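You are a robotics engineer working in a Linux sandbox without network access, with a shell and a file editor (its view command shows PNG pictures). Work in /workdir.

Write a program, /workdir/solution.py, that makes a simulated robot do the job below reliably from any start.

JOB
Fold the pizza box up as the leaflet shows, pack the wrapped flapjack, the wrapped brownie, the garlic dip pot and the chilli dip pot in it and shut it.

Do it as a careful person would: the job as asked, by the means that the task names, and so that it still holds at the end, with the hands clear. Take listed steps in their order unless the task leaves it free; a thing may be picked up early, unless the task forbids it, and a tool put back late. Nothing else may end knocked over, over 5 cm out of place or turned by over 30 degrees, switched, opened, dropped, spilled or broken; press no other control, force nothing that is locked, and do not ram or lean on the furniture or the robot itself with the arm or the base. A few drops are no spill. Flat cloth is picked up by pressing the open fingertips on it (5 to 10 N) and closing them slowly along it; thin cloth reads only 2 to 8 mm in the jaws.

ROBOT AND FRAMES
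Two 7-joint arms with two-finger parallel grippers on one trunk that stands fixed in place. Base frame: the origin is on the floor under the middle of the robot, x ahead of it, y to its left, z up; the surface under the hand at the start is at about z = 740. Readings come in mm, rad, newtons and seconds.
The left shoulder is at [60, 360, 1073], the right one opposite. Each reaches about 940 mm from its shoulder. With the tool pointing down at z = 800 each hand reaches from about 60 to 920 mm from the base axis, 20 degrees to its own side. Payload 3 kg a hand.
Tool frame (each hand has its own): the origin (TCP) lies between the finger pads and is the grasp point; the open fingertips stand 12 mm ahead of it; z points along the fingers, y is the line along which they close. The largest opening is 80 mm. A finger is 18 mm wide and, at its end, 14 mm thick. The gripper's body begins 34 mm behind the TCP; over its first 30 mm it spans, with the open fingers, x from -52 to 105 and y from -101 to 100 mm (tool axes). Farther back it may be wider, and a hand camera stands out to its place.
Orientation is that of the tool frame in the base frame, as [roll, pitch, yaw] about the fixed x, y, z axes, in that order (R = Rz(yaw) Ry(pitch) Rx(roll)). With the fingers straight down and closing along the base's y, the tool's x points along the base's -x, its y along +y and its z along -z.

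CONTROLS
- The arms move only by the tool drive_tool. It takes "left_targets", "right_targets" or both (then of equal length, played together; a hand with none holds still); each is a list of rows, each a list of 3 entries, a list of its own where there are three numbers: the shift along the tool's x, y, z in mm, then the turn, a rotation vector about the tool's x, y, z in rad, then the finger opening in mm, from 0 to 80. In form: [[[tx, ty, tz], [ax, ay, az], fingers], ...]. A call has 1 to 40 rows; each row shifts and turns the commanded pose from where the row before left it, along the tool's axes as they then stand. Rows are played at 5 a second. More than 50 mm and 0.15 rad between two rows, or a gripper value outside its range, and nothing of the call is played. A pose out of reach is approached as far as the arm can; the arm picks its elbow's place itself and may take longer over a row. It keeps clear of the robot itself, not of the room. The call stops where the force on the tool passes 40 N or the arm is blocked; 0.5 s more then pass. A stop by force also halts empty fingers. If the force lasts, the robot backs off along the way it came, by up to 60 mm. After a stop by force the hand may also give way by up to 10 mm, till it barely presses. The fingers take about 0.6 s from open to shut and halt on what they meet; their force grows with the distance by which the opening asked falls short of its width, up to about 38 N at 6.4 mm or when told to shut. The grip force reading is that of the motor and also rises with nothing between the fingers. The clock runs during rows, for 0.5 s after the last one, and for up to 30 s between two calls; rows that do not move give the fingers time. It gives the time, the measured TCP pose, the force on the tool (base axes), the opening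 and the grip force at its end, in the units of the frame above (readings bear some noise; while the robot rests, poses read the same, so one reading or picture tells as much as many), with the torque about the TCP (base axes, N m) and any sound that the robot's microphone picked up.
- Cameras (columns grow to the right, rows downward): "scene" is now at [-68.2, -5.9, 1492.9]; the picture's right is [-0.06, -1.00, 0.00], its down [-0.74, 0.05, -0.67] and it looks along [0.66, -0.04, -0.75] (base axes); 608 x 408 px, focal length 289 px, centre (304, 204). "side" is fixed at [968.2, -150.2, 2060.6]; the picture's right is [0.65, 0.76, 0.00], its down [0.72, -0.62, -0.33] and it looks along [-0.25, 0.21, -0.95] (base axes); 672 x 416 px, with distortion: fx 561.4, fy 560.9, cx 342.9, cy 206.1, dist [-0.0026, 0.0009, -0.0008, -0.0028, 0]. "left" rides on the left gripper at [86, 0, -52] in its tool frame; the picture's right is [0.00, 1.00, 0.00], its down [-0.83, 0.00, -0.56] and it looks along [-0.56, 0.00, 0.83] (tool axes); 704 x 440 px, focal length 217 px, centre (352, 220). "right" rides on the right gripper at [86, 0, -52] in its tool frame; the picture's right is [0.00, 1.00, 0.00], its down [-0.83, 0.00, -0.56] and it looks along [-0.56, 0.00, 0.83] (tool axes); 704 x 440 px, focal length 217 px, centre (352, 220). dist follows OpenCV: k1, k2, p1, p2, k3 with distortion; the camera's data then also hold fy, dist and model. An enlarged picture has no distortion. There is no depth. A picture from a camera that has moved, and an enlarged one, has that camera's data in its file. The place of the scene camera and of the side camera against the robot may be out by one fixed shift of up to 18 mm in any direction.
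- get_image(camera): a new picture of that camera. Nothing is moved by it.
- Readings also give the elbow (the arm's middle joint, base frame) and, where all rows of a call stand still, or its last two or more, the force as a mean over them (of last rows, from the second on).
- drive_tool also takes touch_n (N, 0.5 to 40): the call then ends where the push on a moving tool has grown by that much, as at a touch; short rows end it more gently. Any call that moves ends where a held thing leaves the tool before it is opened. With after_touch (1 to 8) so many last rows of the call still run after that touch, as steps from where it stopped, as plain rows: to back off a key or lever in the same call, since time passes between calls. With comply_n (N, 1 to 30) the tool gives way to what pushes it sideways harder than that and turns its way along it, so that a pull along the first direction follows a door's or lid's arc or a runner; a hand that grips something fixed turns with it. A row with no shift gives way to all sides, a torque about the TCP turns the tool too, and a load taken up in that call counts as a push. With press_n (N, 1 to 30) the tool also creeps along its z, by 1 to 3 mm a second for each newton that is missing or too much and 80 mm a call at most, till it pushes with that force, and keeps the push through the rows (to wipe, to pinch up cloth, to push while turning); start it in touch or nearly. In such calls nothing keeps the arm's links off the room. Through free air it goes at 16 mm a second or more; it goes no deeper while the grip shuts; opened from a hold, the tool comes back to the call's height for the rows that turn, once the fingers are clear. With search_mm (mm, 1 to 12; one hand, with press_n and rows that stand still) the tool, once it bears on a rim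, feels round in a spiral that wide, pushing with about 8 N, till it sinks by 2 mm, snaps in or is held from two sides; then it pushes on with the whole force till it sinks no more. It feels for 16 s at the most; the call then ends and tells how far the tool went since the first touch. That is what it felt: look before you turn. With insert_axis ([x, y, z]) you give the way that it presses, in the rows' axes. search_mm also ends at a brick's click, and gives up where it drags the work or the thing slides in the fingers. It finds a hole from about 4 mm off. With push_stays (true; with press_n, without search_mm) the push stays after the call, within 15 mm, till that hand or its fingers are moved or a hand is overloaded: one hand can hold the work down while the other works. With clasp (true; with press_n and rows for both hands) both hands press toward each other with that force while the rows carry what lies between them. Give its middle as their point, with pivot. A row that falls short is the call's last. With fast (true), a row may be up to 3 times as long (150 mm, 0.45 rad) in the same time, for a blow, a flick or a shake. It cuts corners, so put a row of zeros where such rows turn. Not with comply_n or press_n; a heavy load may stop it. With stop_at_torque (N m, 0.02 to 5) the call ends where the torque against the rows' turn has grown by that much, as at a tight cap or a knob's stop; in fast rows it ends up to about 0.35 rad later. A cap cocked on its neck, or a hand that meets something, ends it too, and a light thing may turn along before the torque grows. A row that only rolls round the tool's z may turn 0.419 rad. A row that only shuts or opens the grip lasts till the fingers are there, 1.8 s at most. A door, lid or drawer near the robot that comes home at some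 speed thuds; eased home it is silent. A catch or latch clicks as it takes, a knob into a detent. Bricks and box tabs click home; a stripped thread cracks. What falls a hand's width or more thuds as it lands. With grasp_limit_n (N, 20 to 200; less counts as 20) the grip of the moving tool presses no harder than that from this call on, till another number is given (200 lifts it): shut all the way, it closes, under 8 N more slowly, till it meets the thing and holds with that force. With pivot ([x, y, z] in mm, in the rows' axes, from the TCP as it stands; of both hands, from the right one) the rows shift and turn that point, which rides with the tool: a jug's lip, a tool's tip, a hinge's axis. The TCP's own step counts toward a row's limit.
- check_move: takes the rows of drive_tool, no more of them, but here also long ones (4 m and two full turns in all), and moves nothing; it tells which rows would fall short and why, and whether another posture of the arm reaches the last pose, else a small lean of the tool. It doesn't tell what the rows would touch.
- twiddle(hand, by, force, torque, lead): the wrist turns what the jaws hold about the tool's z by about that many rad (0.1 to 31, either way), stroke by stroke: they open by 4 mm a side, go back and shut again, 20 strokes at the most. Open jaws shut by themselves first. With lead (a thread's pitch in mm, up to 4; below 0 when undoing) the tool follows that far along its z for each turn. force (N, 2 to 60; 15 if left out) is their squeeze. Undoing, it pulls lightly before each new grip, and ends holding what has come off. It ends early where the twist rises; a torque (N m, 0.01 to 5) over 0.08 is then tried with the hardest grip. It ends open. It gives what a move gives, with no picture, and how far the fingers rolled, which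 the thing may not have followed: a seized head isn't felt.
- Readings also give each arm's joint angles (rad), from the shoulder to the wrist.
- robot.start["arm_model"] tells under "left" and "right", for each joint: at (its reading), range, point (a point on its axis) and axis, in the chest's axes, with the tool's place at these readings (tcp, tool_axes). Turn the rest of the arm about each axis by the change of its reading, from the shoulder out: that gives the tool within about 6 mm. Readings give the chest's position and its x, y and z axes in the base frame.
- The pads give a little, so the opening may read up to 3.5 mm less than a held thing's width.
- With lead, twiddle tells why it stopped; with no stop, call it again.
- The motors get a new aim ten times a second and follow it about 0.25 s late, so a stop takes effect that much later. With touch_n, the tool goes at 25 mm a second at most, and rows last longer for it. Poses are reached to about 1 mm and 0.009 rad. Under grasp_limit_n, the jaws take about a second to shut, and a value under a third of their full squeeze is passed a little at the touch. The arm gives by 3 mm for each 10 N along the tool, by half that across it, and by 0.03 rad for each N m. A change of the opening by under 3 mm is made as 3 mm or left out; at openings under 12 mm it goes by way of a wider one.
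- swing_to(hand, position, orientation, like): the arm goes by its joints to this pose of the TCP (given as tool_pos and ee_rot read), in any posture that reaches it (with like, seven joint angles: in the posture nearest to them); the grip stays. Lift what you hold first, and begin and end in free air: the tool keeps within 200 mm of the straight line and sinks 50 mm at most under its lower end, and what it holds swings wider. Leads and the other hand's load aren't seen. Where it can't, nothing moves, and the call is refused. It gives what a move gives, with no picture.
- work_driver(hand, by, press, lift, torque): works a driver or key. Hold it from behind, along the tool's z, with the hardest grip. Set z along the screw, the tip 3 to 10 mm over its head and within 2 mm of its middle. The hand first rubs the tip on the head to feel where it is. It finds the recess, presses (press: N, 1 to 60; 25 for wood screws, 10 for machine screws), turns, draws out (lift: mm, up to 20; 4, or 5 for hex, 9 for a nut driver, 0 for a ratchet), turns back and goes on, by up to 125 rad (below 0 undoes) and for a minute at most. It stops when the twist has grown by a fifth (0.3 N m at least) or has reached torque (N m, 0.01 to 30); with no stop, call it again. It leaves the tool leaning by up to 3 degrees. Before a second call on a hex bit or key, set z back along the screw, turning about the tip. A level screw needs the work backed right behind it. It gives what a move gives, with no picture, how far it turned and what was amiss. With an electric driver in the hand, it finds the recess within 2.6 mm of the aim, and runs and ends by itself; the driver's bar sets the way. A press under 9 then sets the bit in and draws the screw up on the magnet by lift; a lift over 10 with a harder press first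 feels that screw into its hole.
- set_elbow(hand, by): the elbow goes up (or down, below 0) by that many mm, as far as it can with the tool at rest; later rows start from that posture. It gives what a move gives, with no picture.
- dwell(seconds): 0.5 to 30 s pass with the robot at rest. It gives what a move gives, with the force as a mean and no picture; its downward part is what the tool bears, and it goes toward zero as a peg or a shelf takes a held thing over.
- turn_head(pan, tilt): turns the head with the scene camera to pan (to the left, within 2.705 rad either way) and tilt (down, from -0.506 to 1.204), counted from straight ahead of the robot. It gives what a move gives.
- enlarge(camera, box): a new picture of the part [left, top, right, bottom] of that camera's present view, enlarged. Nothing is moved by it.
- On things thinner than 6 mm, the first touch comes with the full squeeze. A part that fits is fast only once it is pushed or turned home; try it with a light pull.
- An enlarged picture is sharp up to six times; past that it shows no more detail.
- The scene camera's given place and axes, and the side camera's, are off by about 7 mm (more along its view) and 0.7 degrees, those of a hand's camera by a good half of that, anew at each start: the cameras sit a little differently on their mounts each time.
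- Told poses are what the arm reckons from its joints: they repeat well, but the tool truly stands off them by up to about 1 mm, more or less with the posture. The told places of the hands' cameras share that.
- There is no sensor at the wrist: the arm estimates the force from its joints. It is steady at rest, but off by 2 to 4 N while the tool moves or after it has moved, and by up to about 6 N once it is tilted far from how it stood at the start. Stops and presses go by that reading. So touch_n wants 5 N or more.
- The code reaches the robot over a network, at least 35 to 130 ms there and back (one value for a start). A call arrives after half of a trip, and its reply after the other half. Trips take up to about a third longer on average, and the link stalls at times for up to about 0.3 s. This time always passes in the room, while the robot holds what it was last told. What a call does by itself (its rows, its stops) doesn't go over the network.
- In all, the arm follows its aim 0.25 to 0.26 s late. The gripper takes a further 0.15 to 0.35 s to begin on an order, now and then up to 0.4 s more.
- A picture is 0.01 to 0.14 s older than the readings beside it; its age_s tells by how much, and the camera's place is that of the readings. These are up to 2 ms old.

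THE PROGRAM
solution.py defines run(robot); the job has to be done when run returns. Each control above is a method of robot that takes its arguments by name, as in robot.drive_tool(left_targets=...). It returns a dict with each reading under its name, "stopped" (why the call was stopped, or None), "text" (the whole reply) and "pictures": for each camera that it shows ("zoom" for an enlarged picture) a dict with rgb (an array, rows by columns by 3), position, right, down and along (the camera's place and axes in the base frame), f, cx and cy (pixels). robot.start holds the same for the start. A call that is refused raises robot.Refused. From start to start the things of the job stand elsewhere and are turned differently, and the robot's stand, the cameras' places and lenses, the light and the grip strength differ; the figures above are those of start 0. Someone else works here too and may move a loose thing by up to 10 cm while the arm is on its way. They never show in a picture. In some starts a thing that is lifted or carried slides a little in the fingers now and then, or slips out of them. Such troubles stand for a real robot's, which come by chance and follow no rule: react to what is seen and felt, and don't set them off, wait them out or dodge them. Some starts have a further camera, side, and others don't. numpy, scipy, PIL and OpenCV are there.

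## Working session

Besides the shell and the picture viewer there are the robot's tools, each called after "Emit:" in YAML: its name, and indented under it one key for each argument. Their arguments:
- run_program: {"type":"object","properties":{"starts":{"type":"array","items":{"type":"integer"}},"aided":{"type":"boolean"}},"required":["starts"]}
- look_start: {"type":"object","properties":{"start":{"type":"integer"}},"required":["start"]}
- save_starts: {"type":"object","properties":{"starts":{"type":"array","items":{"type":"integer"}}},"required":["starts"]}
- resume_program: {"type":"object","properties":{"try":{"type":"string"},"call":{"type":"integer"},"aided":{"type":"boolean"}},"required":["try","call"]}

Start 0 reads:
t: 0.0
left_tool_pos: [573.1, 223.5, 1042.4]
left_ee_rot: [3.141, 0.0, -3.14]
left_ft_force: [0.0, 0.0, 0.0]
left_ft_torque: [0.0, 0.0, 0.0]
left_opening: 80.0
left_finger_force: 0.0
left_joint angles: [0.171, -0.019, 0.089, 2.168, 0.003, 0.993, 0.258]
left_elbow: [134.0, 340.0, 1390.2]
right_tool_pos: [536.6, -164.9, 977.4]
right_ee_rot: [-3.141, 0.002, 3.141]
right_ft_force: [0.0, 0.0, 0.0]
right_ft_torque: [0.0, 0.0, 0.0]
right_opening: 80.0
right_finger_force: 0.1
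right_joint angles: [0.309, 0.024, 0.08, 2.3, -0.003, 0.817, 0.391]
right_elbow: [144.1, -326.0, 1387.0]
chest position: [0.1, 0.0, 1073.1]
chest axes: [[1.0, 0.0004, 0.0], [-0.0004, 1.0, 0.0], [0.0, 0.0, 1.0]]
head pan, tilt: [-0.061, 0.843]
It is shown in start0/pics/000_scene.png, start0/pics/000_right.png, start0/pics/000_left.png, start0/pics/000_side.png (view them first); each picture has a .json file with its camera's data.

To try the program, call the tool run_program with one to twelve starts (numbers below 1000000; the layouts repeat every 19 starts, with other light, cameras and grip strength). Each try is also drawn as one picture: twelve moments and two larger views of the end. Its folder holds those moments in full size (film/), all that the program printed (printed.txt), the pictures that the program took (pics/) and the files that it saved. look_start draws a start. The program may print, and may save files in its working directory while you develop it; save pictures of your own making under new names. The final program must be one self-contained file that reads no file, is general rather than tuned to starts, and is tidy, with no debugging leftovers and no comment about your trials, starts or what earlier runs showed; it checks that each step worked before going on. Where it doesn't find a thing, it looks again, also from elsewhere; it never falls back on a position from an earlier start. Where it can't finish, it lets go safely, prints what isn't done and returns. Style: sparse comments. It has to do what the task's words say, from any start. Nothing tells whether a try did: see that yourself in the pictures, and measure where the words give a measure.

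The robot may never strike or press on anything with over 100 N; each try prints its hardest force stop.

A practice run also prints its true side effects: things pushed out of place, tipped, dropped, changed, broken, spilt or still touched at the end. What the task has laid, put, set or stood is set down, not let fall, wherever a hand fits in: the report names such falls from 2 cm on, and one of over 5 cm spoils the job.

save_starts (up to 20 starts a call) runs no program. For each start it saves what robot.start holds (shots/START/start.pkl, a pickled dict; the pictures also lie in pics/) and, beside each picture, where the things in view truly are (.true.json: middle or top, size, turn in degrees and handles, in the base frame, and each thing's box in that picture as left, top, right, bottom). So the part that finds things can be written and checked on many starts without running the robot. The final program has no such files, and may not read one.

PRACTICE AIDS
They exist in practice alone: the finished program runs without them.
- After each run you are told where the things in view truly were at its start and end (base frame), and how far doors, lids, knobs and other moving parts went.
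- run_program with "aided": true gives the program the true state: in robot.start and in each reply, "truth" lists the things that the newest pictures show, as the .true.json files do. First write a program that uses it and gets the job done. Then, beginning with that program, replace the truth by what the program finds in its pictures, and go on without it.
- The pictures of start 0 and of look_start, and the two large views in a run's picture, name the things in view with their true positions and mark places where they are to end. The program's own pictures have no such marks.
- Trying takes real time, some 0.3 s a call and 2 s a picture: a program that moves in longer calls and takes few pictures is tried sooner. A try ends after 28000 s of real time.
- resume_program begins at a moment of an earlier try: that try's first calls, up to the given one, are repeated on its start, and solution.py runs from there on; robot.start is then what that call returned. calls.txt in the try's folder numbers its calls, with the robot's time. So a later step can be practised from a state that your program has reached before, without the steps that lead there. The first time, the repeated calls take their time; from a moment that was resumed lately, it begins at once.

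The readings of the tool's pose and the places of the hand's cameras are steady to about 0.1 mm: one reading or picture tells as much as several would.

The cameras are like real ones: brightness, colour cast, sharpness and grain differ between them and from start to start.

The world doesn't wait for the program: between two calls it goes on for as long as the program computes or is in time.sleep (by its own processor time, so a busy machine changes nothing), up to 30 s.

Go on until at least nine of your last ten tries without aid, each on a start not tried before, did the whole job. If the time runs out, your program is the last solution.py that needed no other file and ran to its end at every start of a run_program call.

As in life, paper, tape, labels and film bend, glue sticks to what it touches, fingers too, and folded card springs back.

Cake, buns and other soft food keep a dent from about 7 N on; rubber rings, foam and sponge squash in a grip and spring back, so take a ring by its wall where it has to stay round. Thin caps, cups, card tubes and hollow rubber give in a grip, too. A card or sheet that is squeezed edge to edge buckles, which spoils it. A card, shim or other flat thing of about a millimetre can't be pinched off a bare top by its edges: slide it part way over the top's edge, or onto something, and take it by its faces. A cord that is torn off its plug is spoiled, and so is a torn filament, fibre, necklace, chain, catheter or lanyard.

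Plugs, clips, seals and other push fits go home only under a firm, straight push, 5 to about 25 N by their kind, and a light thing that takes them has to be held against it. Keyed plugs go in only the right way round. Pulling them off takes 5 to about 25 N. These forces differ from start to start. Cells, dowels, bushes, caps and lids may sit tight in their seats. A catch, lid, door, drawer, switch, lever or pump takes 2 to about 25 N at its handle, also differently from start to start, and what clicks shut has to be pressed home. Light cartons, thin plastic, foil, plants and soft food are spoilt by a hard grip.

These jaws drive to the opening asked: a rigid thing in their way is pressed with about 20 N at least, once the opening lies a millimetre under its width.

```bash
cd /workdir; ls -laR . | head -50; cat start0/pics/*.json; nproc; free -g
```

```text
.:
total 16
drwxr-xr-x  4 agent agent 4096 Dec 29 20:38 .
drwxr-xr-x 22 root  root  4096 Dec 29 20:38 ..
drwxr-xr-x  2 agent agent 4096 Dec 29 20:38 pics
drwxr-xr-x  3 agent agent 4096 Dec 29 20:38 start0

./pics:
total 8
drwxr-xr-x 2 agent agent 4096 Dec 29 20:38 .
drwxr-xr-x 4 agent agent 4096 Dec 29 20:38 ..

./start0:
total 12
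drwxr-xr-x 3 agent agent 4096 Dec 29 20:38 .
drwxr-xr-x 4 agent agent 4096 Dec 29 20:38 ..
drwxr-xr-x 2 agent agent 4096 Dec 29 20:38 pics

./start0/pics:
total 1792
drwxr-xr-x 2 agent agent   4096 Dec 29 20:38 .
drwxr-xr-x 3 agent agent   4096 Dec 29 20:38 ..
-rw-r--r-- 1 agent agent    194 Jan  1  1970 000_left.json
-rw-r--r-- 1 agent agent 478173 Jan  1  1970 000_left.png
-rw-r--r-- 1 agent agent    193 Jan  1  1970 000_right.json
-rw-r--r-- 1 agent agent 447568 Jan  1  1970 000_right.png
-rw-r--r-- 1 agent agent    195 Jan  1  1970 000_scene.json
-rw-r--r-- 1 agent agent 411586 Jan  1  1970 000_scene.png
-rw-r--r-- 1 agent agent    275 Jan  1  1970 000_side.json
-rw-r--r-- 1 agent agent 465244 Jan  1  1970 000_side.png
{"position": [486.6, 223.9, 1094.6], "right": [-0.0027, 1.0, -0.0012], "down": [0.8274, 0.0029, 0.5615], "along": [0.5615, 0.0005, -0.8274], "f": 217.0, "cx": 352.0, "cy": 220.0, "age_s": 0.032}{"position": [450.2, -164.9, 1028.4], "right": [-0.0015, 1.0, -0.0013], "down": [0.8265, 0.002, 0.563], "along": [0.563, -0.0001, -0.8265], "f": 217.0, "cx": 352.0, "cy": 220.0, "age_s": 0.044}{"position": [-68.2, -5.9, 1492.9], "right": [-0.0615, -0.9981, 0.0], "down": [-0.745, 0.0459, -0.6655], "along": [0.6643, -0.0409, -0.7464], "f": 288.8, "cx": 304.0, "cy": 204.0, "age_s": 0.037}{"position": [968.2, -150.2, 2060.6], "right": [0.6535, 0.7569, 0.0], "down": [0.7154, -0.6177, -0.3268], "along": [-0.2473, 0.2135, -0.9451], "f": 561.4, "cx": 342.9, "cy": 206.1, "fy": 560.9, "dist": [-0.0026, 0.0009, -0.0008, -0.0028, 0], "model": "radial", "age_s": 0.08}2
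               total        used        free      shared  buff/cache   available
Mem:               3           0           3           0           0           3
Swap:              0           0           0
```

View /workdir/start0/pics/000_scene.png

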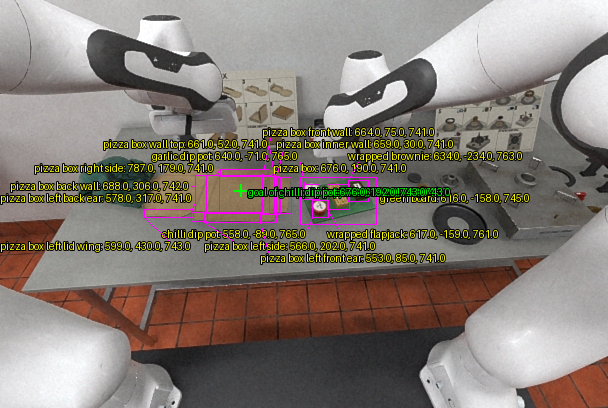

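View /workdir/start0/pics/000_side.png

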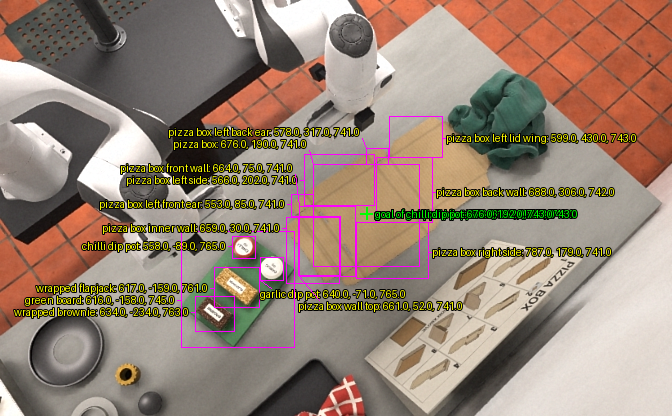

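View /workdir/start0/pics/000_left.png

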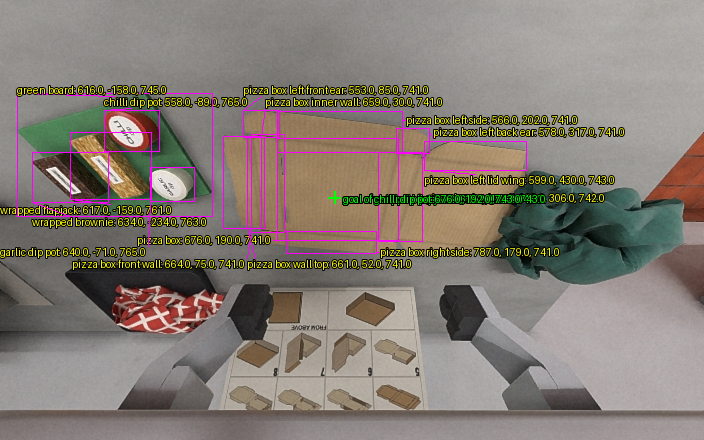

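View /workdir/start0/pics/000_right.png

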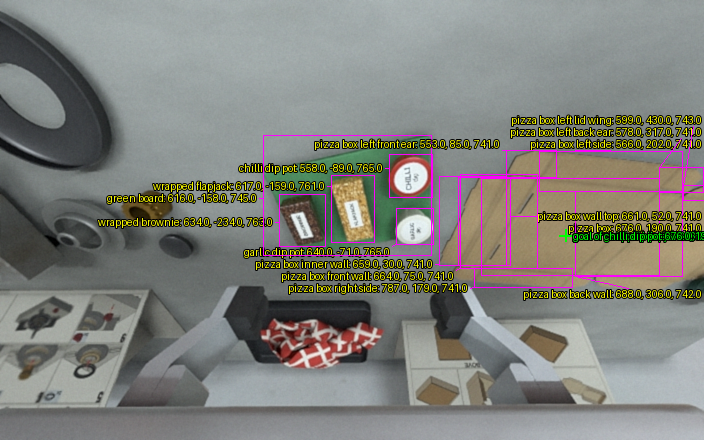

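Emit:
save_starts:
  starts: [0,1,2,3,4,5,6,7,8,9,10,11,12,13,14,15,16,17,18]

```text
shots/0: start.pkl, pics/000_scene.true.json, pics/000_right.true.json, pics/000_left.true.json, pics/000_side.true.json
shots/1: start.pkl, pics/000_scene.true.json, pics/000_right.true.json, pics/000_left.true.json, pics/000_side.true.json
shots/2: start.pkl, pics/000_scene.true.json, pics/000_right.true.json, pics/000_left.true.json, pics/000_side.true.json
shots/3: start.pkl, pics/000_scene.true.json, pics/000_right.true.json, pics/000_left.true.json, pics/000_side.true.json
shots/4: start.pkl, pics/000_scene.true.json, pics/000_right.true.json, pics/000_left.true.json, pics/000_side.true.json
shots/5: start.pkl, pics/000_scene.true.json, pics/000_right.true.json, pics/000_left.true.json, pics/000_side.true.json
shots/6: start.pkl, pics/000_scene.true.json, pics/000_right.true.json, pics/000_left.true.json, pics/000_side.true.json
shots/7: start.pkl, pics/000_scene.true.json, pics/000_right.true.json, pics/000_left.true.json, pics/000_side.true.json
shots/8: start.pkl, pics/000_scene.true.json, pics/000_right.true.json, pics/000_left.true.json, pics/000_side.true.json
shots/9: start.pkl, pics/000_scene.true.json, pics/000_right.true.json, pics/000_left.true.json, pics/000_side.true.json
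shots/10: start.pkl, pics/000_scene.true.json, pics/000_right.true.json, pics/000_left.true.json, pics/000_side.true.json
shots/11: start.pkl, pics/000_scene.true.json, pics/000_right.true.json, pics/000_left.true.json, pics/000_side.true.json
shots/12: start.pkl, pics/000_scene.true.json, pics/000_right.true.json, pics/000_left.true.json, pics/000_side.true.json
shots/13: start.pkl, pics/000_scene.true.json, pics/000_right.true.json, pics/000_left.true.json, pics/000_side.true.json
shots/14: start.pkl, pics/000_scene.true.json, pics/000_right.true.json, pics/000_left.true.json, pics/000_side.true.json
shots/15: start.pkl, pics/000_scene.true.json, pics/000_right.true.json, pics/000_left.true.json, pics/000_side.true.json
shots/16: start.pkl, pics/000_scene.true.json, pics/000_right.true.json, pics/000_left.true.json, pics/000_side.true.json
shots/17: start.pkl, pics/000_scene.true.json, pics/000_right.true.json, pics/000_left.true.json, pics/000_side.true.json
shots/18: start.pkl, pics/000_scene.true.json, pics/000_right.true.json, pics/000_left.true.json, pics/000_side.true.json
```

```bash
cd /workdir; ls -R shots/0; cat shots/0/pics/000_side.true.json; python3 -c "
import pickle
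s=pickle.load(open('shots/0/start.pkl','rb'))
for k,v in s.items():
    if k=='pictures':
        for c,p in v.items(): print(c,{a:(b if a!='rgb' else b.shape) for a,b in p.items()})
    else: print(k,repr(v))
"; python3 --version; pip list 2>/dev/null
```

```text
shots/0:
pics
start.pkl

shots/0/pics:
000_left.json
000_left.png
000_left.true.json
000_right.json
000_right.png
000_right.true.json
000_scene.json
000_scene.png
000_scene.true.json
000_side.json
000_side.png
000_side.true.json
{"time_s": 0.0, "things": [{"name": "pizza box", "centre": [676.0, 190.0, 741.0], "size": [183.0, 193.0, 3.0], "yaw": -6.0, "tilt": 0, "foot_top_z": [740.0, 743.0], "box": [313, 164, 419, 266]}, {"name": "wrapped flapjack", "centre": [617.0, -159.0, 761.0], "size": [100.0, 42.0, 22.0], "yaw": -167.0, "tilt": 0, "foot_top_z": [750.0, 772.0], "box": [214, 267, 259, 307]}, {"name": "pizza box inside", "top": [676.0, 192.0, 743.0], "size": [156.0, 156.0], "yaw": -6.0}, {"name": "wrapped brownie", "centre": [634.0, -234.0, 763.0], "size": [75.0, 46.0, 26.0], "yaw": -167.0, "tilt": 0, "foot_top_z": [750.0, 776.0], "box": [195, 296, 234, 331]}, {"name": "garlic dip pot", "centre": [640.0, -71.0, 765.0], "size": [53.0, 53.0, 30.0], "yaw": -167.0, "tilt": 0, "foot_top_z": [750.0, 780.0], "box": [260, 257, 283, 280]}, {"name": "chilli dip pot", "centre": [558.0, -89.0, 765.0], "size": [53.0, 53.0, 30.0], "yaw": -167.0, "tilt": 0, "foot_top_z": [750.0, 780.0], "box": [232, 236, 255, 258]}, {"name": "green board", "centre": [616.0, -158.0, 745.0], "size": [160.0, 225.0, 10.0], "yaw": -167.0, "tilt": 0, "foot_top_z": [740.0, 750.0], "box": [181, 231, 294, 347]}, {"name": "pizza box left side", "centre": [566.0, 202.0, 741.0], "moves": "turns", "axis": [0.11, 0.99, 0.0], "pivot": [585.0, 200.0, 741.0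], "now": 0.0, "shut_open": [90.0, 0.0], "box": [304, 154, 374, 205]}, {"name": "pizza box left back ear", "centre": [578.0, 317.0, 741.0], "handles": [[588.0, 332.0, 741.0]], "moves": "turns", "axis": [0.99, -0.11, 0.0], "pivot": [575.0, 295.0, 741.0], "now": 0.0, "shut_open": [90.0, 0.0], "box": [366, 148, 388, 164]}, {"name": "pizza box inner wall", "centre": [659.0, 30.0, 741.0], "handles": [[658.0, 19.0, 741.0]], "moves": "turns", "axis": [-0.99, 0.11, 0.0], "pivot": [661.0, 49.0, 741.0], "now": 0.0, "shut_open": [90.0, 0.0], "box": [286, 217, 339, 283]}, {"name": "pizza box left front ear", "centre": [553.0, 85.0, 741.0], "handles": [[559.0, 66.0, 741.0]], "moves": "turns", "axis": [-0.99, 0.11, 0.0], "pivot": [555.0, 110.0, 741.0], "now": -0.0, "shut_open": [90.0, 0.0], "box": [291, 194, 313, 216]}, {"name": "pizza box back wall", "centre": [688.0, 306.0, 742.0], "moves": "turns", "axis": [0.99, -0.11, 0.0], "pivot": [686.0, 286.0, 741.0], "now": 0.2, "shut_open": [90.0, 0.0], "box": [376, 157, 432, 222]}, {"name": "pizza box wall top", "centre": [661.0, 52.0, 741.0], "moves": "turns", "axis": [-0.99, 0.11, 0.0], "pivot": [662.0, 56.0, 741.0], "now": 0.0, "shut_open": [90.0, 0.0], "box": [298, 216, 340, 275]}, {"name": "pizza box front wall", "centre": [664.0, 75.0, 741.0], "moves": "turns", "axis": [-0.99, 0.11, 0.0], "pivot": [666.0, 94.0, 741.0], "now": -0.0, "shut_open": [90.0, 0.0], "box": [299, 206, 355, 276]}, {"name": "pizza box left lid wing", "centre": [599.0, 430.0, 743.0], "handles": [[592.0, 439.0, 743.0]], "moves": "turns", "axis": [0.11, 0.99, 0.01], "pivot": [614.0, 426.0, 743.0], "now": -0.0, "shut_open": [90.0, 0.0], "box": [389, 116, 442, 157]}, {"name": "pizza box right side", "centre": [787.0, 179.0, 741.0], "moves": "turns", "axis": [-0.11, -0.99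, 0.0], "pivot": [767.0, 181.0, 741.0], "now": 0.0, "shut_open": [90.0, 0.0], "box": [356, 222, 428, 278]}]}stopped None
text 't: 0.0\nleft_tool_pos: [573.1, 223.5, 1042.4]\nleft_ee_rot: [3.141, 0.0, -3.14]\nleft_ft_force: [0.0, 0.0, 0.0]\nleft_ft_torque: [0.0, 0.0, 0.0]\nleft_opening: 80.0\nleft_finger_force: 0.0\nleft_joint angles: [0.171, -0.019, 0.089, 2.168, 0.003, 0.993, 0.258]\nleft_elbow: [134.0, 340.0, 1390.2]\nright_tool_pos: [536.6, -164.9, 977.4]\nright_ee_rot: [-3.141, 0.002, 3.141]\nright_ft_force: [0.0, 0.0, 0.0]\nright_ft_torque: [0.0, 0.0, 0.0]\nright_opening: 80.0\nright_finger_force: 0.1\nright_joint angles: [0.309, 0.024, 0.08, 2.3, -0.003, 0.817, 0.391]\nright_elbow: [144.1, -326.0, 1387.0]\nchest position: [0.1, 0.0, 1073.1]\nchest axes: [[1.0, 0.0004, 0.0], [-0.0004, 1.0, 0.0], [0.0, 0.0, 1.0]]\nhead pan, tilt: [-0.061, 0.843]'
t 0.0
left_tool_pos [573.1, 223.5, 1042.4]
left_ee_rot [3.141, 0.0, -3.14]
left_ft_force [0.0, 0.0, 0.0]
left_ft_torque [0.0, 0.0, 0.0]
left_opening 80.0
left_finger_force 0.0
left_joint angles [0.171, -0.019, 0.089, 2.168, 0.003, 0.993, 0.258]
left_elbow [134.0, 340.0, 1390.2]
right_tool_pos [536.6, -164.9, 977.4]
right_ee_rot [-3.141, 0.002, 3.141]
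right_ft_force [0.0, 0.0, 0.0]
right_ft_torque [0.0, 0.0, 0.0]
right_opening 80.0
right_finger_force 0.1
right_joint angles [0.309, 0.024, 0.08, 2.3, -0.003, 0.817, 0.391]
right_elbow [144.1, -326.0, 1387.0]
chest position [0.1, 0.0, 1073.1]
chest axes [[1.0, 0.0004, 0.0], [-0.0004, 1.0, 0.0], [0.0, 0.0, 1.0]]
head pan, tilt [-0.061, 0.843]
scene {'position': array([ -68.2,   -5.9, 1492.9]), 'right': array([-0.0615, -0.9981,  0.    ]), 'down': array([-0.745 ,  0.0459, -0.6655]), 'along': array([ 0.6643, -0.0409, -0.7464]), 'f': 288.8, 'cx': 304.0, 'cy': 204.0, 'age_s': 0.037, 'rgb': (408, 608, 3)}
right {'position': array([ 450.2, -164.9, 1028.4]), 'right': array([-0.0015,  1.    , -0.0013]), 'down': array([0.8265, 0.002 , 0.563 ]), 'along': array([ 5.630e-01, -1.000e-04, -8.265e-01]), 'f': 217.0, 'cx': 352.0, 'cy': 220.0, 'age_s': 0.044, 'rgb': (440, 704, 3)}
left {'position': array([ 486.6,  223.9, 1094.6]), 'right': array([-0.0027,  1.    , -0.0012]), 'down': array([0.8274, 0.0029, 0.5615]), 'along': array([ 5.615e-01,  5.000e-04, -8.274e-01]), 'f': 217.0, 'cx': 352.0, 'cy': 220.0, 'age_s': 0.032, 'rgb': (440, 704, 3)}
side {'position': array([ 968.2, -150.2, 2060.6]), 'right': array([0.6535, 0.7569, 0.    ]), 'down': array([ 0.7154, -0.6177, -0.3268]), 'along': array([-0.2473,  0.2135, -0.9451]), 'f': 561.4, 'cx': 342.9, 'cy': 206.1, 'fy': 560.9, 'dist': array([-0.0026,  0.0009, -0.0008, -0.0028,  0.    ]), 'model': 'radial', 'age_s': 0.08, 'rgb': (416, 672, 3)}
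arm_model {'left': {'at': [0.17087, -0.0185, 0.08866, 2.16805, 0.00279, 0.99239, 0.25901], 'range': [[-2.86234, 2.86234], [-1.72788, 1.72788], [-2.86234, 2.86234], [0.10472, 3.03687], [-2.86234, 2.86234], [-0.57596, 3.12414], [-3.64774, 2.07694]], 'point': [[60.0, 360.0, 0.0], [60.0, 360.0, 0.0], [54.3, 361.0, 315.9], [134.0, 339.8, 317.5], [488.3, 245.9, 176.4], [488.3, 245.9, 176.4], [573.3, 223.4, 69.4]], 'axis': [[0.0, 0.0, -1.0], [0.1701, 0.9854, 0.0], [0.0181, -0.0031, -0.9998], [0.2567, 0.9665, 0.0016], [-0.8092, 0.214, 0.5471], [0.2552, 0.9669, -0.0007], [0.0007, 0.0006, 1.0]], 'slides': [False, False, False, False, False, False, False], 'tcp': [573.3, 223.4, -30.6], 'tool_axes': [[-1.0, -0.0009, 0.0007], [-0.0009, 1.0, -0.0006], [-0.0007, -0.0006, -1.0]]}, 'right': {'at': [0.3084, 0.02478, 0.08011, 2.29982, -0.00384, 0.81629, 0.3913], 'range': [[-2.86234, 2.86234], [-1.72788, 1.72788], [-2.86234, 2.86234], [0.10472, 3.03687], [-2.86234, 2.86234], [-0.57596, 3.12414], [-3.64774, 2.07694]], 'point': [[60.0, -360.0, 0.0], [60.0, -360.0, 0.0], [67.5, -357.6, 315.9], [143.8, -326.4, 313.9], [455.0, -198.5, 111.2], [455.0, -198.5, 111.2], [536.5, -165.0, 4.3]], 'axis': [[0.0, 0.0, 1.0], [-0.3035, 0.9528, 0.0], [0.0237, 0.0075, 0.9997], [-0.3788, 0.9255, 0.002], [0.6743, 0.2775, -0.6844], [-0.3812, 0.9245, -0.0008], [0.0009, -0.0005, -1.0]], 'slides': [False, False, False, False, False, False, False], 'tcp': [536.6, -165.1, -95.7], 'tool_axes': [[-1.0, 0.0001, -0.0009], [0.0001, 1.0, -0.0005], [0.0009, -0.0005, -1.0]]}}
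Python 3.13.15
```

```bash
cd /workdir; mkdir -p v; cat > summ.py <<'E'
import json,glob,pickle,os,sys
for s in sorted(int(x) for x in os.listdir('shots')):
    T={}
    for f in glob.glob(f'shots/{s}/pics/*.true.json'):
        for t in json.load(open(f))['things']: T[t['name']]=t
    st=pickle.load(open(f'shots/{s}/start.pkl','rb'))
    print('==',s,list(st['pictures']),st['left_tool_pos'],st['right_tool_pos'],st['chest position'])
    for n in ['pizza box','green board','wrapped flapjack','wrapped brownie','garlic dip pot','chilli dip pot']:
        if n in T: print('  ',n,T[n]['centre'],T[n]['size'],T[n]['yaw'])
    print('   ',[n.replace('pizza box ','') for n in T if n.startswith('pizza box ')], [n for n in T if not n.startswith('pizza box')][5:])
E
python3 summ.py
python3 -c "
from PIL import Image
import numpy as np
ims=[Image.open(f'shots/{s}/pics/000_scene.png') for s in range(19)]
print([i.size for i in ims])
for k in range(0,19,9):
  W=Image.new('RGB',(608*3,408*3))
  for j,i in enumerate(ims[k:k+9]): W.paste(i.resize((608,408)),((j%3)*608,(j//3)*408))
  W.save(f'v/m{k}.png')
"
```

```text
== 0 ['scene', 'right', 'left', 'side'] [573.1, 223.5, 1042.4] [536.6, -164.9, 977.4] [0.1, 0.0, 1073.1]
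   pizza box [676.0, 190.0, 741.0] [183.0, 193.0, 3.0] -6.0
   green board [616.0, -158.0, 745.0] [160.0, 225.0, 10.0] -167.0
   wrapped flapjack [617.0, -159.0, 761.0] [100.0, 42.0, 22.0] -167.0
   wrapped brownie [634.0, -234.0, 763.0] [75.0, 46.0, 26.0] -167.0
   garlic dip pot [640.0, -71.0, 765.0] [53.0, 53.0, 30.0] -167.0
   chilli dip pot [558.0, -89.0, 765.0] [53.0, 53.0, 30.0] -167.0
    ['inside', 'left side', 'left back ear', 'inner wall', 'left front ear', 'back wall', 'wall top', 'front wall', 'left lid wing', 'right side'] []
== 1 ['scene', 'right', 'left', 'side'] [612.5, 241.5, 998.7] [626.4, -287.7, 1082.2] [-0.1, 0.2, 1073.1]
   pizza box [602.0, 187.0, 741.0] [183.0, 193.0, 3.0] 29.0
   wrapped flapjack [574.0, -168.0, 761.0] [100.0, 42.0, 22.0] 142.0
   wrapped brownie [526.0, -228.0, 763.0] [75.0, 46.0, 26.0] 142.0
   garlic dip pot [657.0, -131.0, 765.0] [53.0, 53.0, 30.0] 142.0
   chilli dip pot [591.0, -79.0, 765.0] [53.0, 53.0, 30.0] 142.0
    ['inside', 'back wall', 'right side', 'right back ear', 'left side', 'front wall', 'left back ear', 'right front ear', 'wall top', 'lid', 'right lid wing'] []
== 2 ['scene', 'right', 'left', 'side'] [406.6, 57.6, 1065.6] [526.9, -293.2, 1070.9] [-0.0, -0.0, 1072.8]
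   pizza box [675.0, 82.0, 741.0] [183.0, 193.0, 3.0] 3.0
   green board [595.0, -236.0, 745.0] [160.0, 225.0, 10.0] 65.0
   wrapped flapjack [594.0, -236.0, 761.0] [100.0, 42.0, 22.0] 65.0
   wrapped brownie [524.0, -204.0, 763.0] [75.0, 46.0, 26.0] 65.0
   garlic dip pot [650.0, -308.0, 765.0] [53.0, 53.0, 30.0] 65.0
   chilli dip pot [685.0, -232.0, 765.0] [53.0, 53.0, 30.0] 65.0
    ['inside', 'left side', 'left front ear', 'left back ear', 'inner wall', 'wall top'] ['small flame crown', 'burner cap', 'drip dish', 'burner head']
== 3 ['scene', 'right', 'left', 'side'] [509.8, 143.2, 1072.2] [522.0, -268.4, 1020.4] [0.1, 0.2, 1073.1]
   pizza box [633.0, 116.0, 741.0] [183.0, 193.0, 3.0] 46.0
   green board [555.0, -257.0, 745.0] [160.0, 225.0, 10.0] -150.0
   wrapped flapjack [555.0, -258.0, 761.0] [100.0, 42.0, 22.0] -150.0
   wrapped brownie [594.0, -325.0, 763.0] [75.0, 46.0, 26.0] -150.0
   garlic dip pot [551.0, -167.0, 765.0] [53.0, 53.0, 30.0] -150.0
   chilli dip pot [478.0, -209.0, 765.0] [53.0, 53.0, 30.0] -150.0
    ['inside', 'left back ear', 'back wall', 'left side', 'left lid wing', 'lid', 'right back ear', 'left front ear'] ['small flame crown', 'burner cap']
== 4 ['scene', 'right', 'left', 'side'] [542.5, 240.6, 1071.2] [581.1, -329.7, 979.7] [-0.1, 0.1, 1073.2]
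   pizza box [596.0, 150.0, 741.0] [183.0, 193.0, 3.0] -9.0
   green board [497.0, -172.0, 745.0] [160.0, 225.0, 10.0] -126.0
   wrapped flapjack [497.0, -172.0, 761.0] [100.0, 42.0, 22.0] -126.0
   wrapped brownie [560.0, -217.0, 763.0] [75.0, 46.0, 26.0] -126.0
   garlic dip pot [456.0, -91.0, 765.0] [53.0, 53.0, 30.0] -126.0
   chilli dip pot [407.0, -159.0, 765.0] [53.0, 53.0, 30.0] -126.0
    ['inside', 'left back ear', 'back wall', 'left side', 'left lid wing', 'lid'] ['small flame crown', 'burner head', 'green board', 'drip dish']
== 5 ['scene', 'right', 'left', 'side'] [644.5, 268.7, 1015.7] [626.7, -273.6, 1041.1] [0.1, 0.1, 1073.1]
   pizza box [626.0, 213.0, 741.0] [183.0, 193.0, 3.0] 34.0
   wrapped flapjack [630.0, -80.0, 761.0] [100.0, 42.0, 22.0] -95.0
   wrapped brownie [706.0, -86.0, 763.0] [75.0, 46.0, 26.0] -95.0
   garlic dip pot [552.0, -31.0, 765.0] [53.0, 53.0, 30.0] -95.0
   chilli dip pot [546.0, -115.0, 765.0] [53.0, 53.0, 30.0] -95.0
    ['inside', 'right side', 'back wall', 'right back ear', 'front wall', 'left side', 'right front ear', 'left back ear', 'wall top'] ['burner cap']
== 6 ['scene', 'right', 'left', 'side'] [492.7, 232.0, 1051.9] [573.0, -238.2, 1073.5] [-0.1, -0.1, 1073.0]
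   pizza box [646.0, 158.0, 741.0] [183.0, 193.0, 3.0] 83.0
   green board [653.0, -120.0, 745.0] [160.0, 225.0, 10.0] 83.0
   wrapped flapjack [652.0, -120.0, 761.0] [100.0, 42.0, 22.0] 83.0
   wrapped brownie [576.0, -110.0, 763.0] [75.0, 46.0, 26.0] 83.0
   garlic dip pot [727.0, -172.0, 765.0] [53.0, 53.0, 30.0] 83.0
   chilli dip pot [738.0, -89.0, 765.0] [53.0, 53.0, 30.0] 83.0
    ['inside', 'back wall', 'right back ear', 'right lid wing', 'lid', 'right side', 'left lid wing', 'left back ear', 'lid flap'] ['small flame crown']
== 7 ['scene', 'right', 'left', 'side'] [531.4, 183.5, 1020.2] [493.7, -251.4, 1081.9] [-0.3, 0.2, 1073.1]
   pizza box [605.0, 203.0, 741.0] [183.0, 193.0, 3.0] 90.0
   wrapped flapjack [553.0, -177.0, 761.0] [100.0, 42.0, 22.0] -30.0
   wrapped brownie [591.0, -110.0, 763.0] [75.0, 46.0, 26.0] -30.0
   garlic dip pot [476.0, -226.0, 765.0] [53.0, 53.0, 30.0] -30.0
   chilli dip pot [549.0, -268.0, 765.0] [53.0, 53.0, 30.0] -30.0
    ['inside', 'back wall', 'left back ear', 'left side', 'right back ear', 'right side', 'lid', 'left lid wing', 'front wall', 'right lid wing', 'left front ear'] []
== 8 ['scene', 'right', 'left', 'side'] [500.7, 195.8, 1060.6] [482.8, -207.9, 1069.0] [-0.2, -0.1, 1073.1]
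   pizza box [590.0, 200.0, 741.0] [183.0, 193.0, 3.0] 71.0
   green board [527.0, -119.0, 745.0] [160.0, 225.0, 10.0] 99.0
   wrapped flapjack [526.0, -119.0, 761.0] [100.0, 42.0, 22.0] 99.0
   wrapped brownie [450.0, -131.0, 763.0] [75.0, 46.0, 26.0] 99.0
   garlic dip pot [613.0, -147.0, 765.0] [53.0, 53.0, 30.0] 99.0
   chilli dip pot [599.0, -64.0, 765.0] [53.0, 53.0, 30.0] 99.0
    ['inside', 'back wall', 'left back ear', 'left side', 'right back ear', 'lid', 'left lid wing', 'right side'] ['small flame crown', 'burner cap']
== 9 ['scene', 'right', 'left', 'side'] [569.9, 349.4, 1080.7] [621.0, -185.4, 1003.3] [0.0, -0.0, 1073.2]
   pizza box [658.0, 279.0, 741.0] [183.0, 193.0, 3.0] 1.0
   green board [503.0, -4.0, 745.0] [160.0, 225.0, 10.0] -86.0
   wrapped flapjack [504.0, -4.0, 761.0] [100.0, 42.0, 22.0] -86.0
   wrapped brownie [581.0, 1.0, 763.0] [75.0, 46.0, 26.0] -86.0
   garlic dip pot [421.0, 33.0, 765.0] [53.0, 53.0, 30.0] -86.0
   chilli dip pot [426.0, -51.0, 765.0] [53.0, 53.0, 30.0] -86.0
    ['inside', 'left back ear', 'left side', 'back wall', 'left lid wing', 'lid'] ['small flame crown', 'burner head', 'green board', 'red tea towel']
== 10 ['scene', 'right', 'left', 'side'] [487.7, 203.2, 997.3] [601.2, -218.1, 997.2] [0.2, 0.1, 1073.0]
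   pizza box [668.0, 189.0, 741.0] [183.0, 193.0, 3.0] -5.0
   green board [630.0, -196.0, 745.0] [160.0, 225.0, 10.0] 132.0
   wrapped flapjack [629.0, -197.0, 761.0] [100.0, 42.0, 22.0] 132.0
   wrapped brownie [572.0, -248.0, 763.0] [75.0, 46.0, 26.0] 132.0
   garlic dip pot [717.0, -174.0, 765.0] [53.0, 53.0, 30.0] 132.0
   chilli dip pot [661.0, -111.0, 765.0] [53.0, 53.0, 30.0] 132.0
    ['inside', 'left side', 'left front ear', 'left back ear', 'front wall', 'back wall', 'wall top', 'inner wall'] ['small flame crown', 'burner cap']
== 11 ['scene', 'right', 'left', 'side'] [545.3, 140.0, 992.7] [518.1, -211.5, 997.6] [0.0, 0.0, 1073.1]
   pizza box [623.0, 152.0, 741.0] [183.0, 193.0, 3.0] -11.0
   green board [495.0, -184.0, 745.0] [160.0, 225.0, 10.0] -83.0
   wrapped flapjack [496.0, -184.0, 761.0] [100.0, 42.0, 22.0] -83.0
   wrapped brownie [572.0, -175.0, 763.0] [75.0, 46.0, 26.0] -83.0
   garlic dip pot [410.0, -152.0, 765.0] [53.0, 53.0, 30.0] -83.0
   chilli dip pot [420.0, -235.0, 765.0] [53.0, 53.0, 30.0] -83.0
    ['inside', 'left side', 'left front ear', 'front wall', 'wall top', 'left back ear', 'inner wall', 'back wall', 'right side', 'right front ear'] []
== 12 ['scene', 'right', 'left', 'side'] [585.1, 287.9, 1062.5] [592.4, -182.4, 997.2] [0.1, 0.2, 1073.0]
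   pizza box [573.0, 243.0, 741.0] [183.0, 193.0, 3.0] 15.0
   green board [529.0, -156.0, 745.0] [160.0, 225.0, 10.0] 125.0
   wrapped flapjack [528.0, -157.0, 761.0] [100.0, 42.0, 22.0] 125.0
   wrapped brownie [464.0, -200.0, 763.0] [75.0, 46.0, 26.0] 125.0
   garlic dip pot [618.0, -145.0, 765.0] [53.0, 53.0, 30.0] 125.0
   chilli dip pot [570.0, -76.0, 765.0] [53.0, 53.0, 30.0] 125.0
    ['inside', 'back wall', 'right side', 'right back ear', 'left side', 'left back ear', 'front wall', 'right front ear'] ['burner cap', 'small flame crown']
== 13 ['scene', 'right', 'left', 'side'] [529.6, 201.3, 1025.7] [557.0, -267.3, 1003.6] [-0.0, 0.1, 1072.9]
   pizza box [570.0, 191.0, 741.0] [183.0, 193.0, 3.0] 60.0
   green board [516.0, -102.0, 745.0] [160.0, 225.0, 10.0] -93.0
   wrapped flapjack [517.0, -102.0, 761.0] [100.0, 42.0, 22.0] -93.0
   wrapped brownie [594.0, -107.0, 763.0] [75.0, 46.0, 26.0] -93.0
   garlic dip pot [439.0, -56.0, 765.0] [53.0, 53.0, 30.0] -93.0
   chilli dip pot [434.0, -140.0, 765.0] [53.0, 53.0, 30.0] -93.0
    ['inside', 'back wall', 'left side', 'left back ear', 'right side', 'right back ear', 'front wall'] ['burner cap', 'green board', 'burner head']
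== 14 ['scene', 'right', 'left', 'side'] [556.5, 194.3, 1063.3] [532.3, -251.2, 1072.8] [-0.1, -0.2, 1073.1]
   pizza box [621.0, 213.0, 741.0] [183.0, 193.0, 3.0] 128.0
   green board [616.0, -193.0, 745.0] [160.0, 225.0, 10.0] 4.0
   wrapped flapjack [616.0, -192.0, 761.0] [100.0, 42.0, 22.0] 4.0
   wrapped brownie [611.0, -116.0, 763.0] [75.0, 46.0, 26.0] 4.0
   garlic dip pot [580.0, -276.0, 765.0] [53.0, 53.0, 30.0] 4.0
   chilli dip pot [664.0, -270.0, 765.0] [53.0, 53.0, 30.0] 4.0
    ['inside', 'back wall', 'right back ear', 'right side', 'left back ear', 'left side', 'lid', 'front wall', 'right lid wing'] ['small flame crown']
== 15 ['scene', 'right', 'left', 'side'] [407.7, 47.9, 1068.5] [505.4, -335.1, 983.8] [-0.2, 0.0, 1073.1]
   pizza box [622.0, 104.0, 741.0] [183.0, 193.0, 3.0] 6.0
   green board [500.0, -249.0, 745.0] [160.0, 225.0, 10.0] 132.0
   wrapped flapjack [499.0, -250.0, 761.0] [100.0, 42.0, 22.0] 132.0
   wrapped brownie [442.0, -302.0, 763.0] [75.0, 46.0, 26.0] 132.0
   garlic dip pot [587.0, -227.0, 765.0] [53.0, 53.0, 30.0] 132.0
   chilli dip pot [531.0, -164.0, 765.0] [53.0, 53.0, 30.0] 132.0
    ['inside', 'left side', 'left front ear', 'left back ear', 'inner wall', 'front wall'] ['small flame crown', 'burner cap', 'burner head', 'drip dish']
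== 16 ['scene', 'right', 'left', 'side'] [505.0, 126.9, 1065.7] [468.8, -355.3, 1018.2] [-0.0, -0.0, 1073.1]
   pizza box [574.0, 161.0, 741.0] [183.0, 193.0, 3.0] 8.0
   green board [535.0, -188.0, 745.0] [160.0, 225.0, 10.0] -5.0
   wrapped flapjack [536.0, -187.0, 761.0] [100.0, 42.0, 22.0] -5.0
   wrapped brownie [543.0, -110.0, 763.0] [75.0, 46.0, 26.0] -5.0
   garlic dip pot [486.0, -263.0, 765.0] [53.0, 53.0, 30.0] -5.0
   chilli dip pot [570.0, -271.0, 765.0] [53.0, 53.0, 30.0] -5.0
    ['inside', 'left side', 'left front ear', 'front wall', 'wall top', 'left back ear'] ['burner cap', 'burner head', 'drip dish', 'green board']
== 17 ['scene', 'right', 'left', 'side'] [489.7, 224.0, 990.8] [559.7, -210.9, 1067.6] [-0.0, -0.0, 1072.9]
   pizza box [631.0, 217.0, 741.0] [183.0, 193.0, 3.0] 125.0
   green board [606.0, -170.0, 745.0] [160.0, 225.0, 10.0] -108.0
   wrapped flapjack [607.0, -171.0, 761.0] [100.0, 42.0, 22.0] -108.0
   wrapped brownie [680.0, -195.0, 763.0] [75.0, 46.0, 26.0] -108.0
   garlic dip pot [544.0, -105.0, 765.0] [53.0, 53.0, 30.0] -108.0
   chilli dip pot [517.0, -185.0, 765.0] [53.0, 53.0, 30.0] -108.0
    ['inside', 'right back ear', 'back wall', 'right side', 'right lid wing', 'lid', 'left back ear', 'left lid wing', 'left side', 'right front ear'] []
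== 18 ['scene', 'right', 'left', 'side'] [517.7, 137.3, 996.9] [573.7, -327.2, 1035.5] [-0.1, -0.1, 1073.1]
   pizza box [593.0, 166.0, 741.0] [183.0, 193.0, 3.0] 28.0
   green board [594.0, -229.0, 745.0] [160.0, 225.0, 10.0] -44.0
   wrapped flapjack [594.0, -229.0, 761.0] [100.0, 42.0, 22.0] -44.0
   wrapped brownie [647.0, -173.0, 763.0] [75.0, 46.0, 26.0] -44.0
   garlic dip pot [508.0, -259.0, 765.0] [53.0, 53.0, 30.0] -44.0
   chilli dip pot [569.0, -316.0, 765.0] [53.0, 53.0, 30.0] -44.0
    ['inside', 'left side', 'left back ear', 'back wall', 'left front ear', 'front wall', 'wall top', 'inner wall'] ['burner cap', 'green board']
[(608, 408), (608, 408), (608, 408), (608, 408), (608, 408), (608, 408), (608, 408), (608, 408), (608, 408), (608, 408), (608, 408), (608, 408), (608, 408), (608, 408), (608, 408), (608, 408), (608, 408), (608, 408), (608, 408)]
```

View /workdir/v/m0.png

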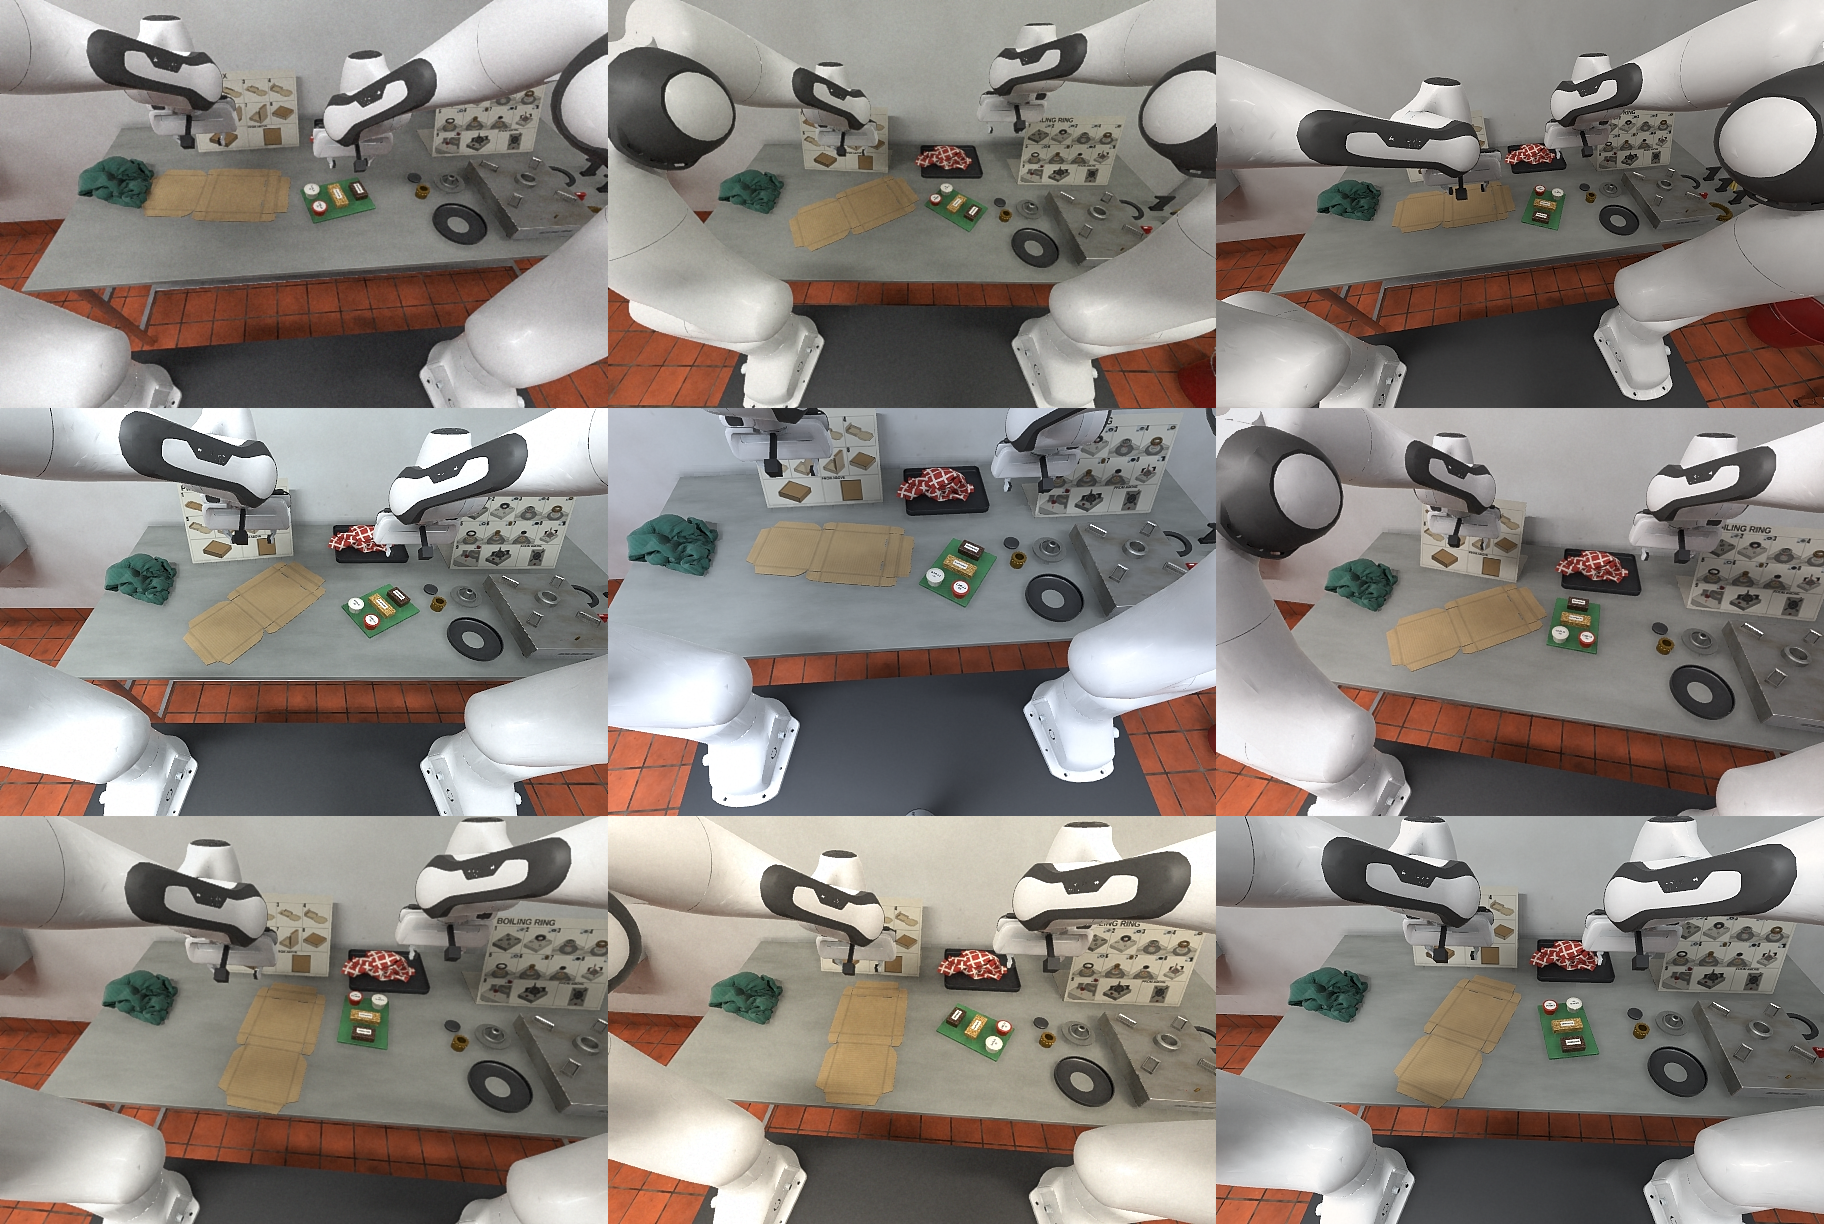

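```bash
cd /workdir; python3 -c "
from PIL import Image
import numpy as np
ims=[Image.open(f'shots/{s}/pics/000_side.png') for s in range(19)]
print([i.size for i in ims])
for k in range(0,19,9):
  W=Image.new('RGB',(672*3,416*3))
  for j,i in enumerate(ims[k:k+9]): W.paste(i.resize((672,416)),((j%3)*672,(j//3)*416))
  W.save(f'v/s{k}.png')
"
```

```text
[(672, 416), (672, 416), (672, 416), (672, 416), (672, 416), (672, 416), (672, 416), (672, 416), (672, 416), (672, 416), (672, 416), (672, 416), (672, 416), (672, 416), (672, 416), (672, 416), (672, 416), (672, 416), (672, 416)]
```

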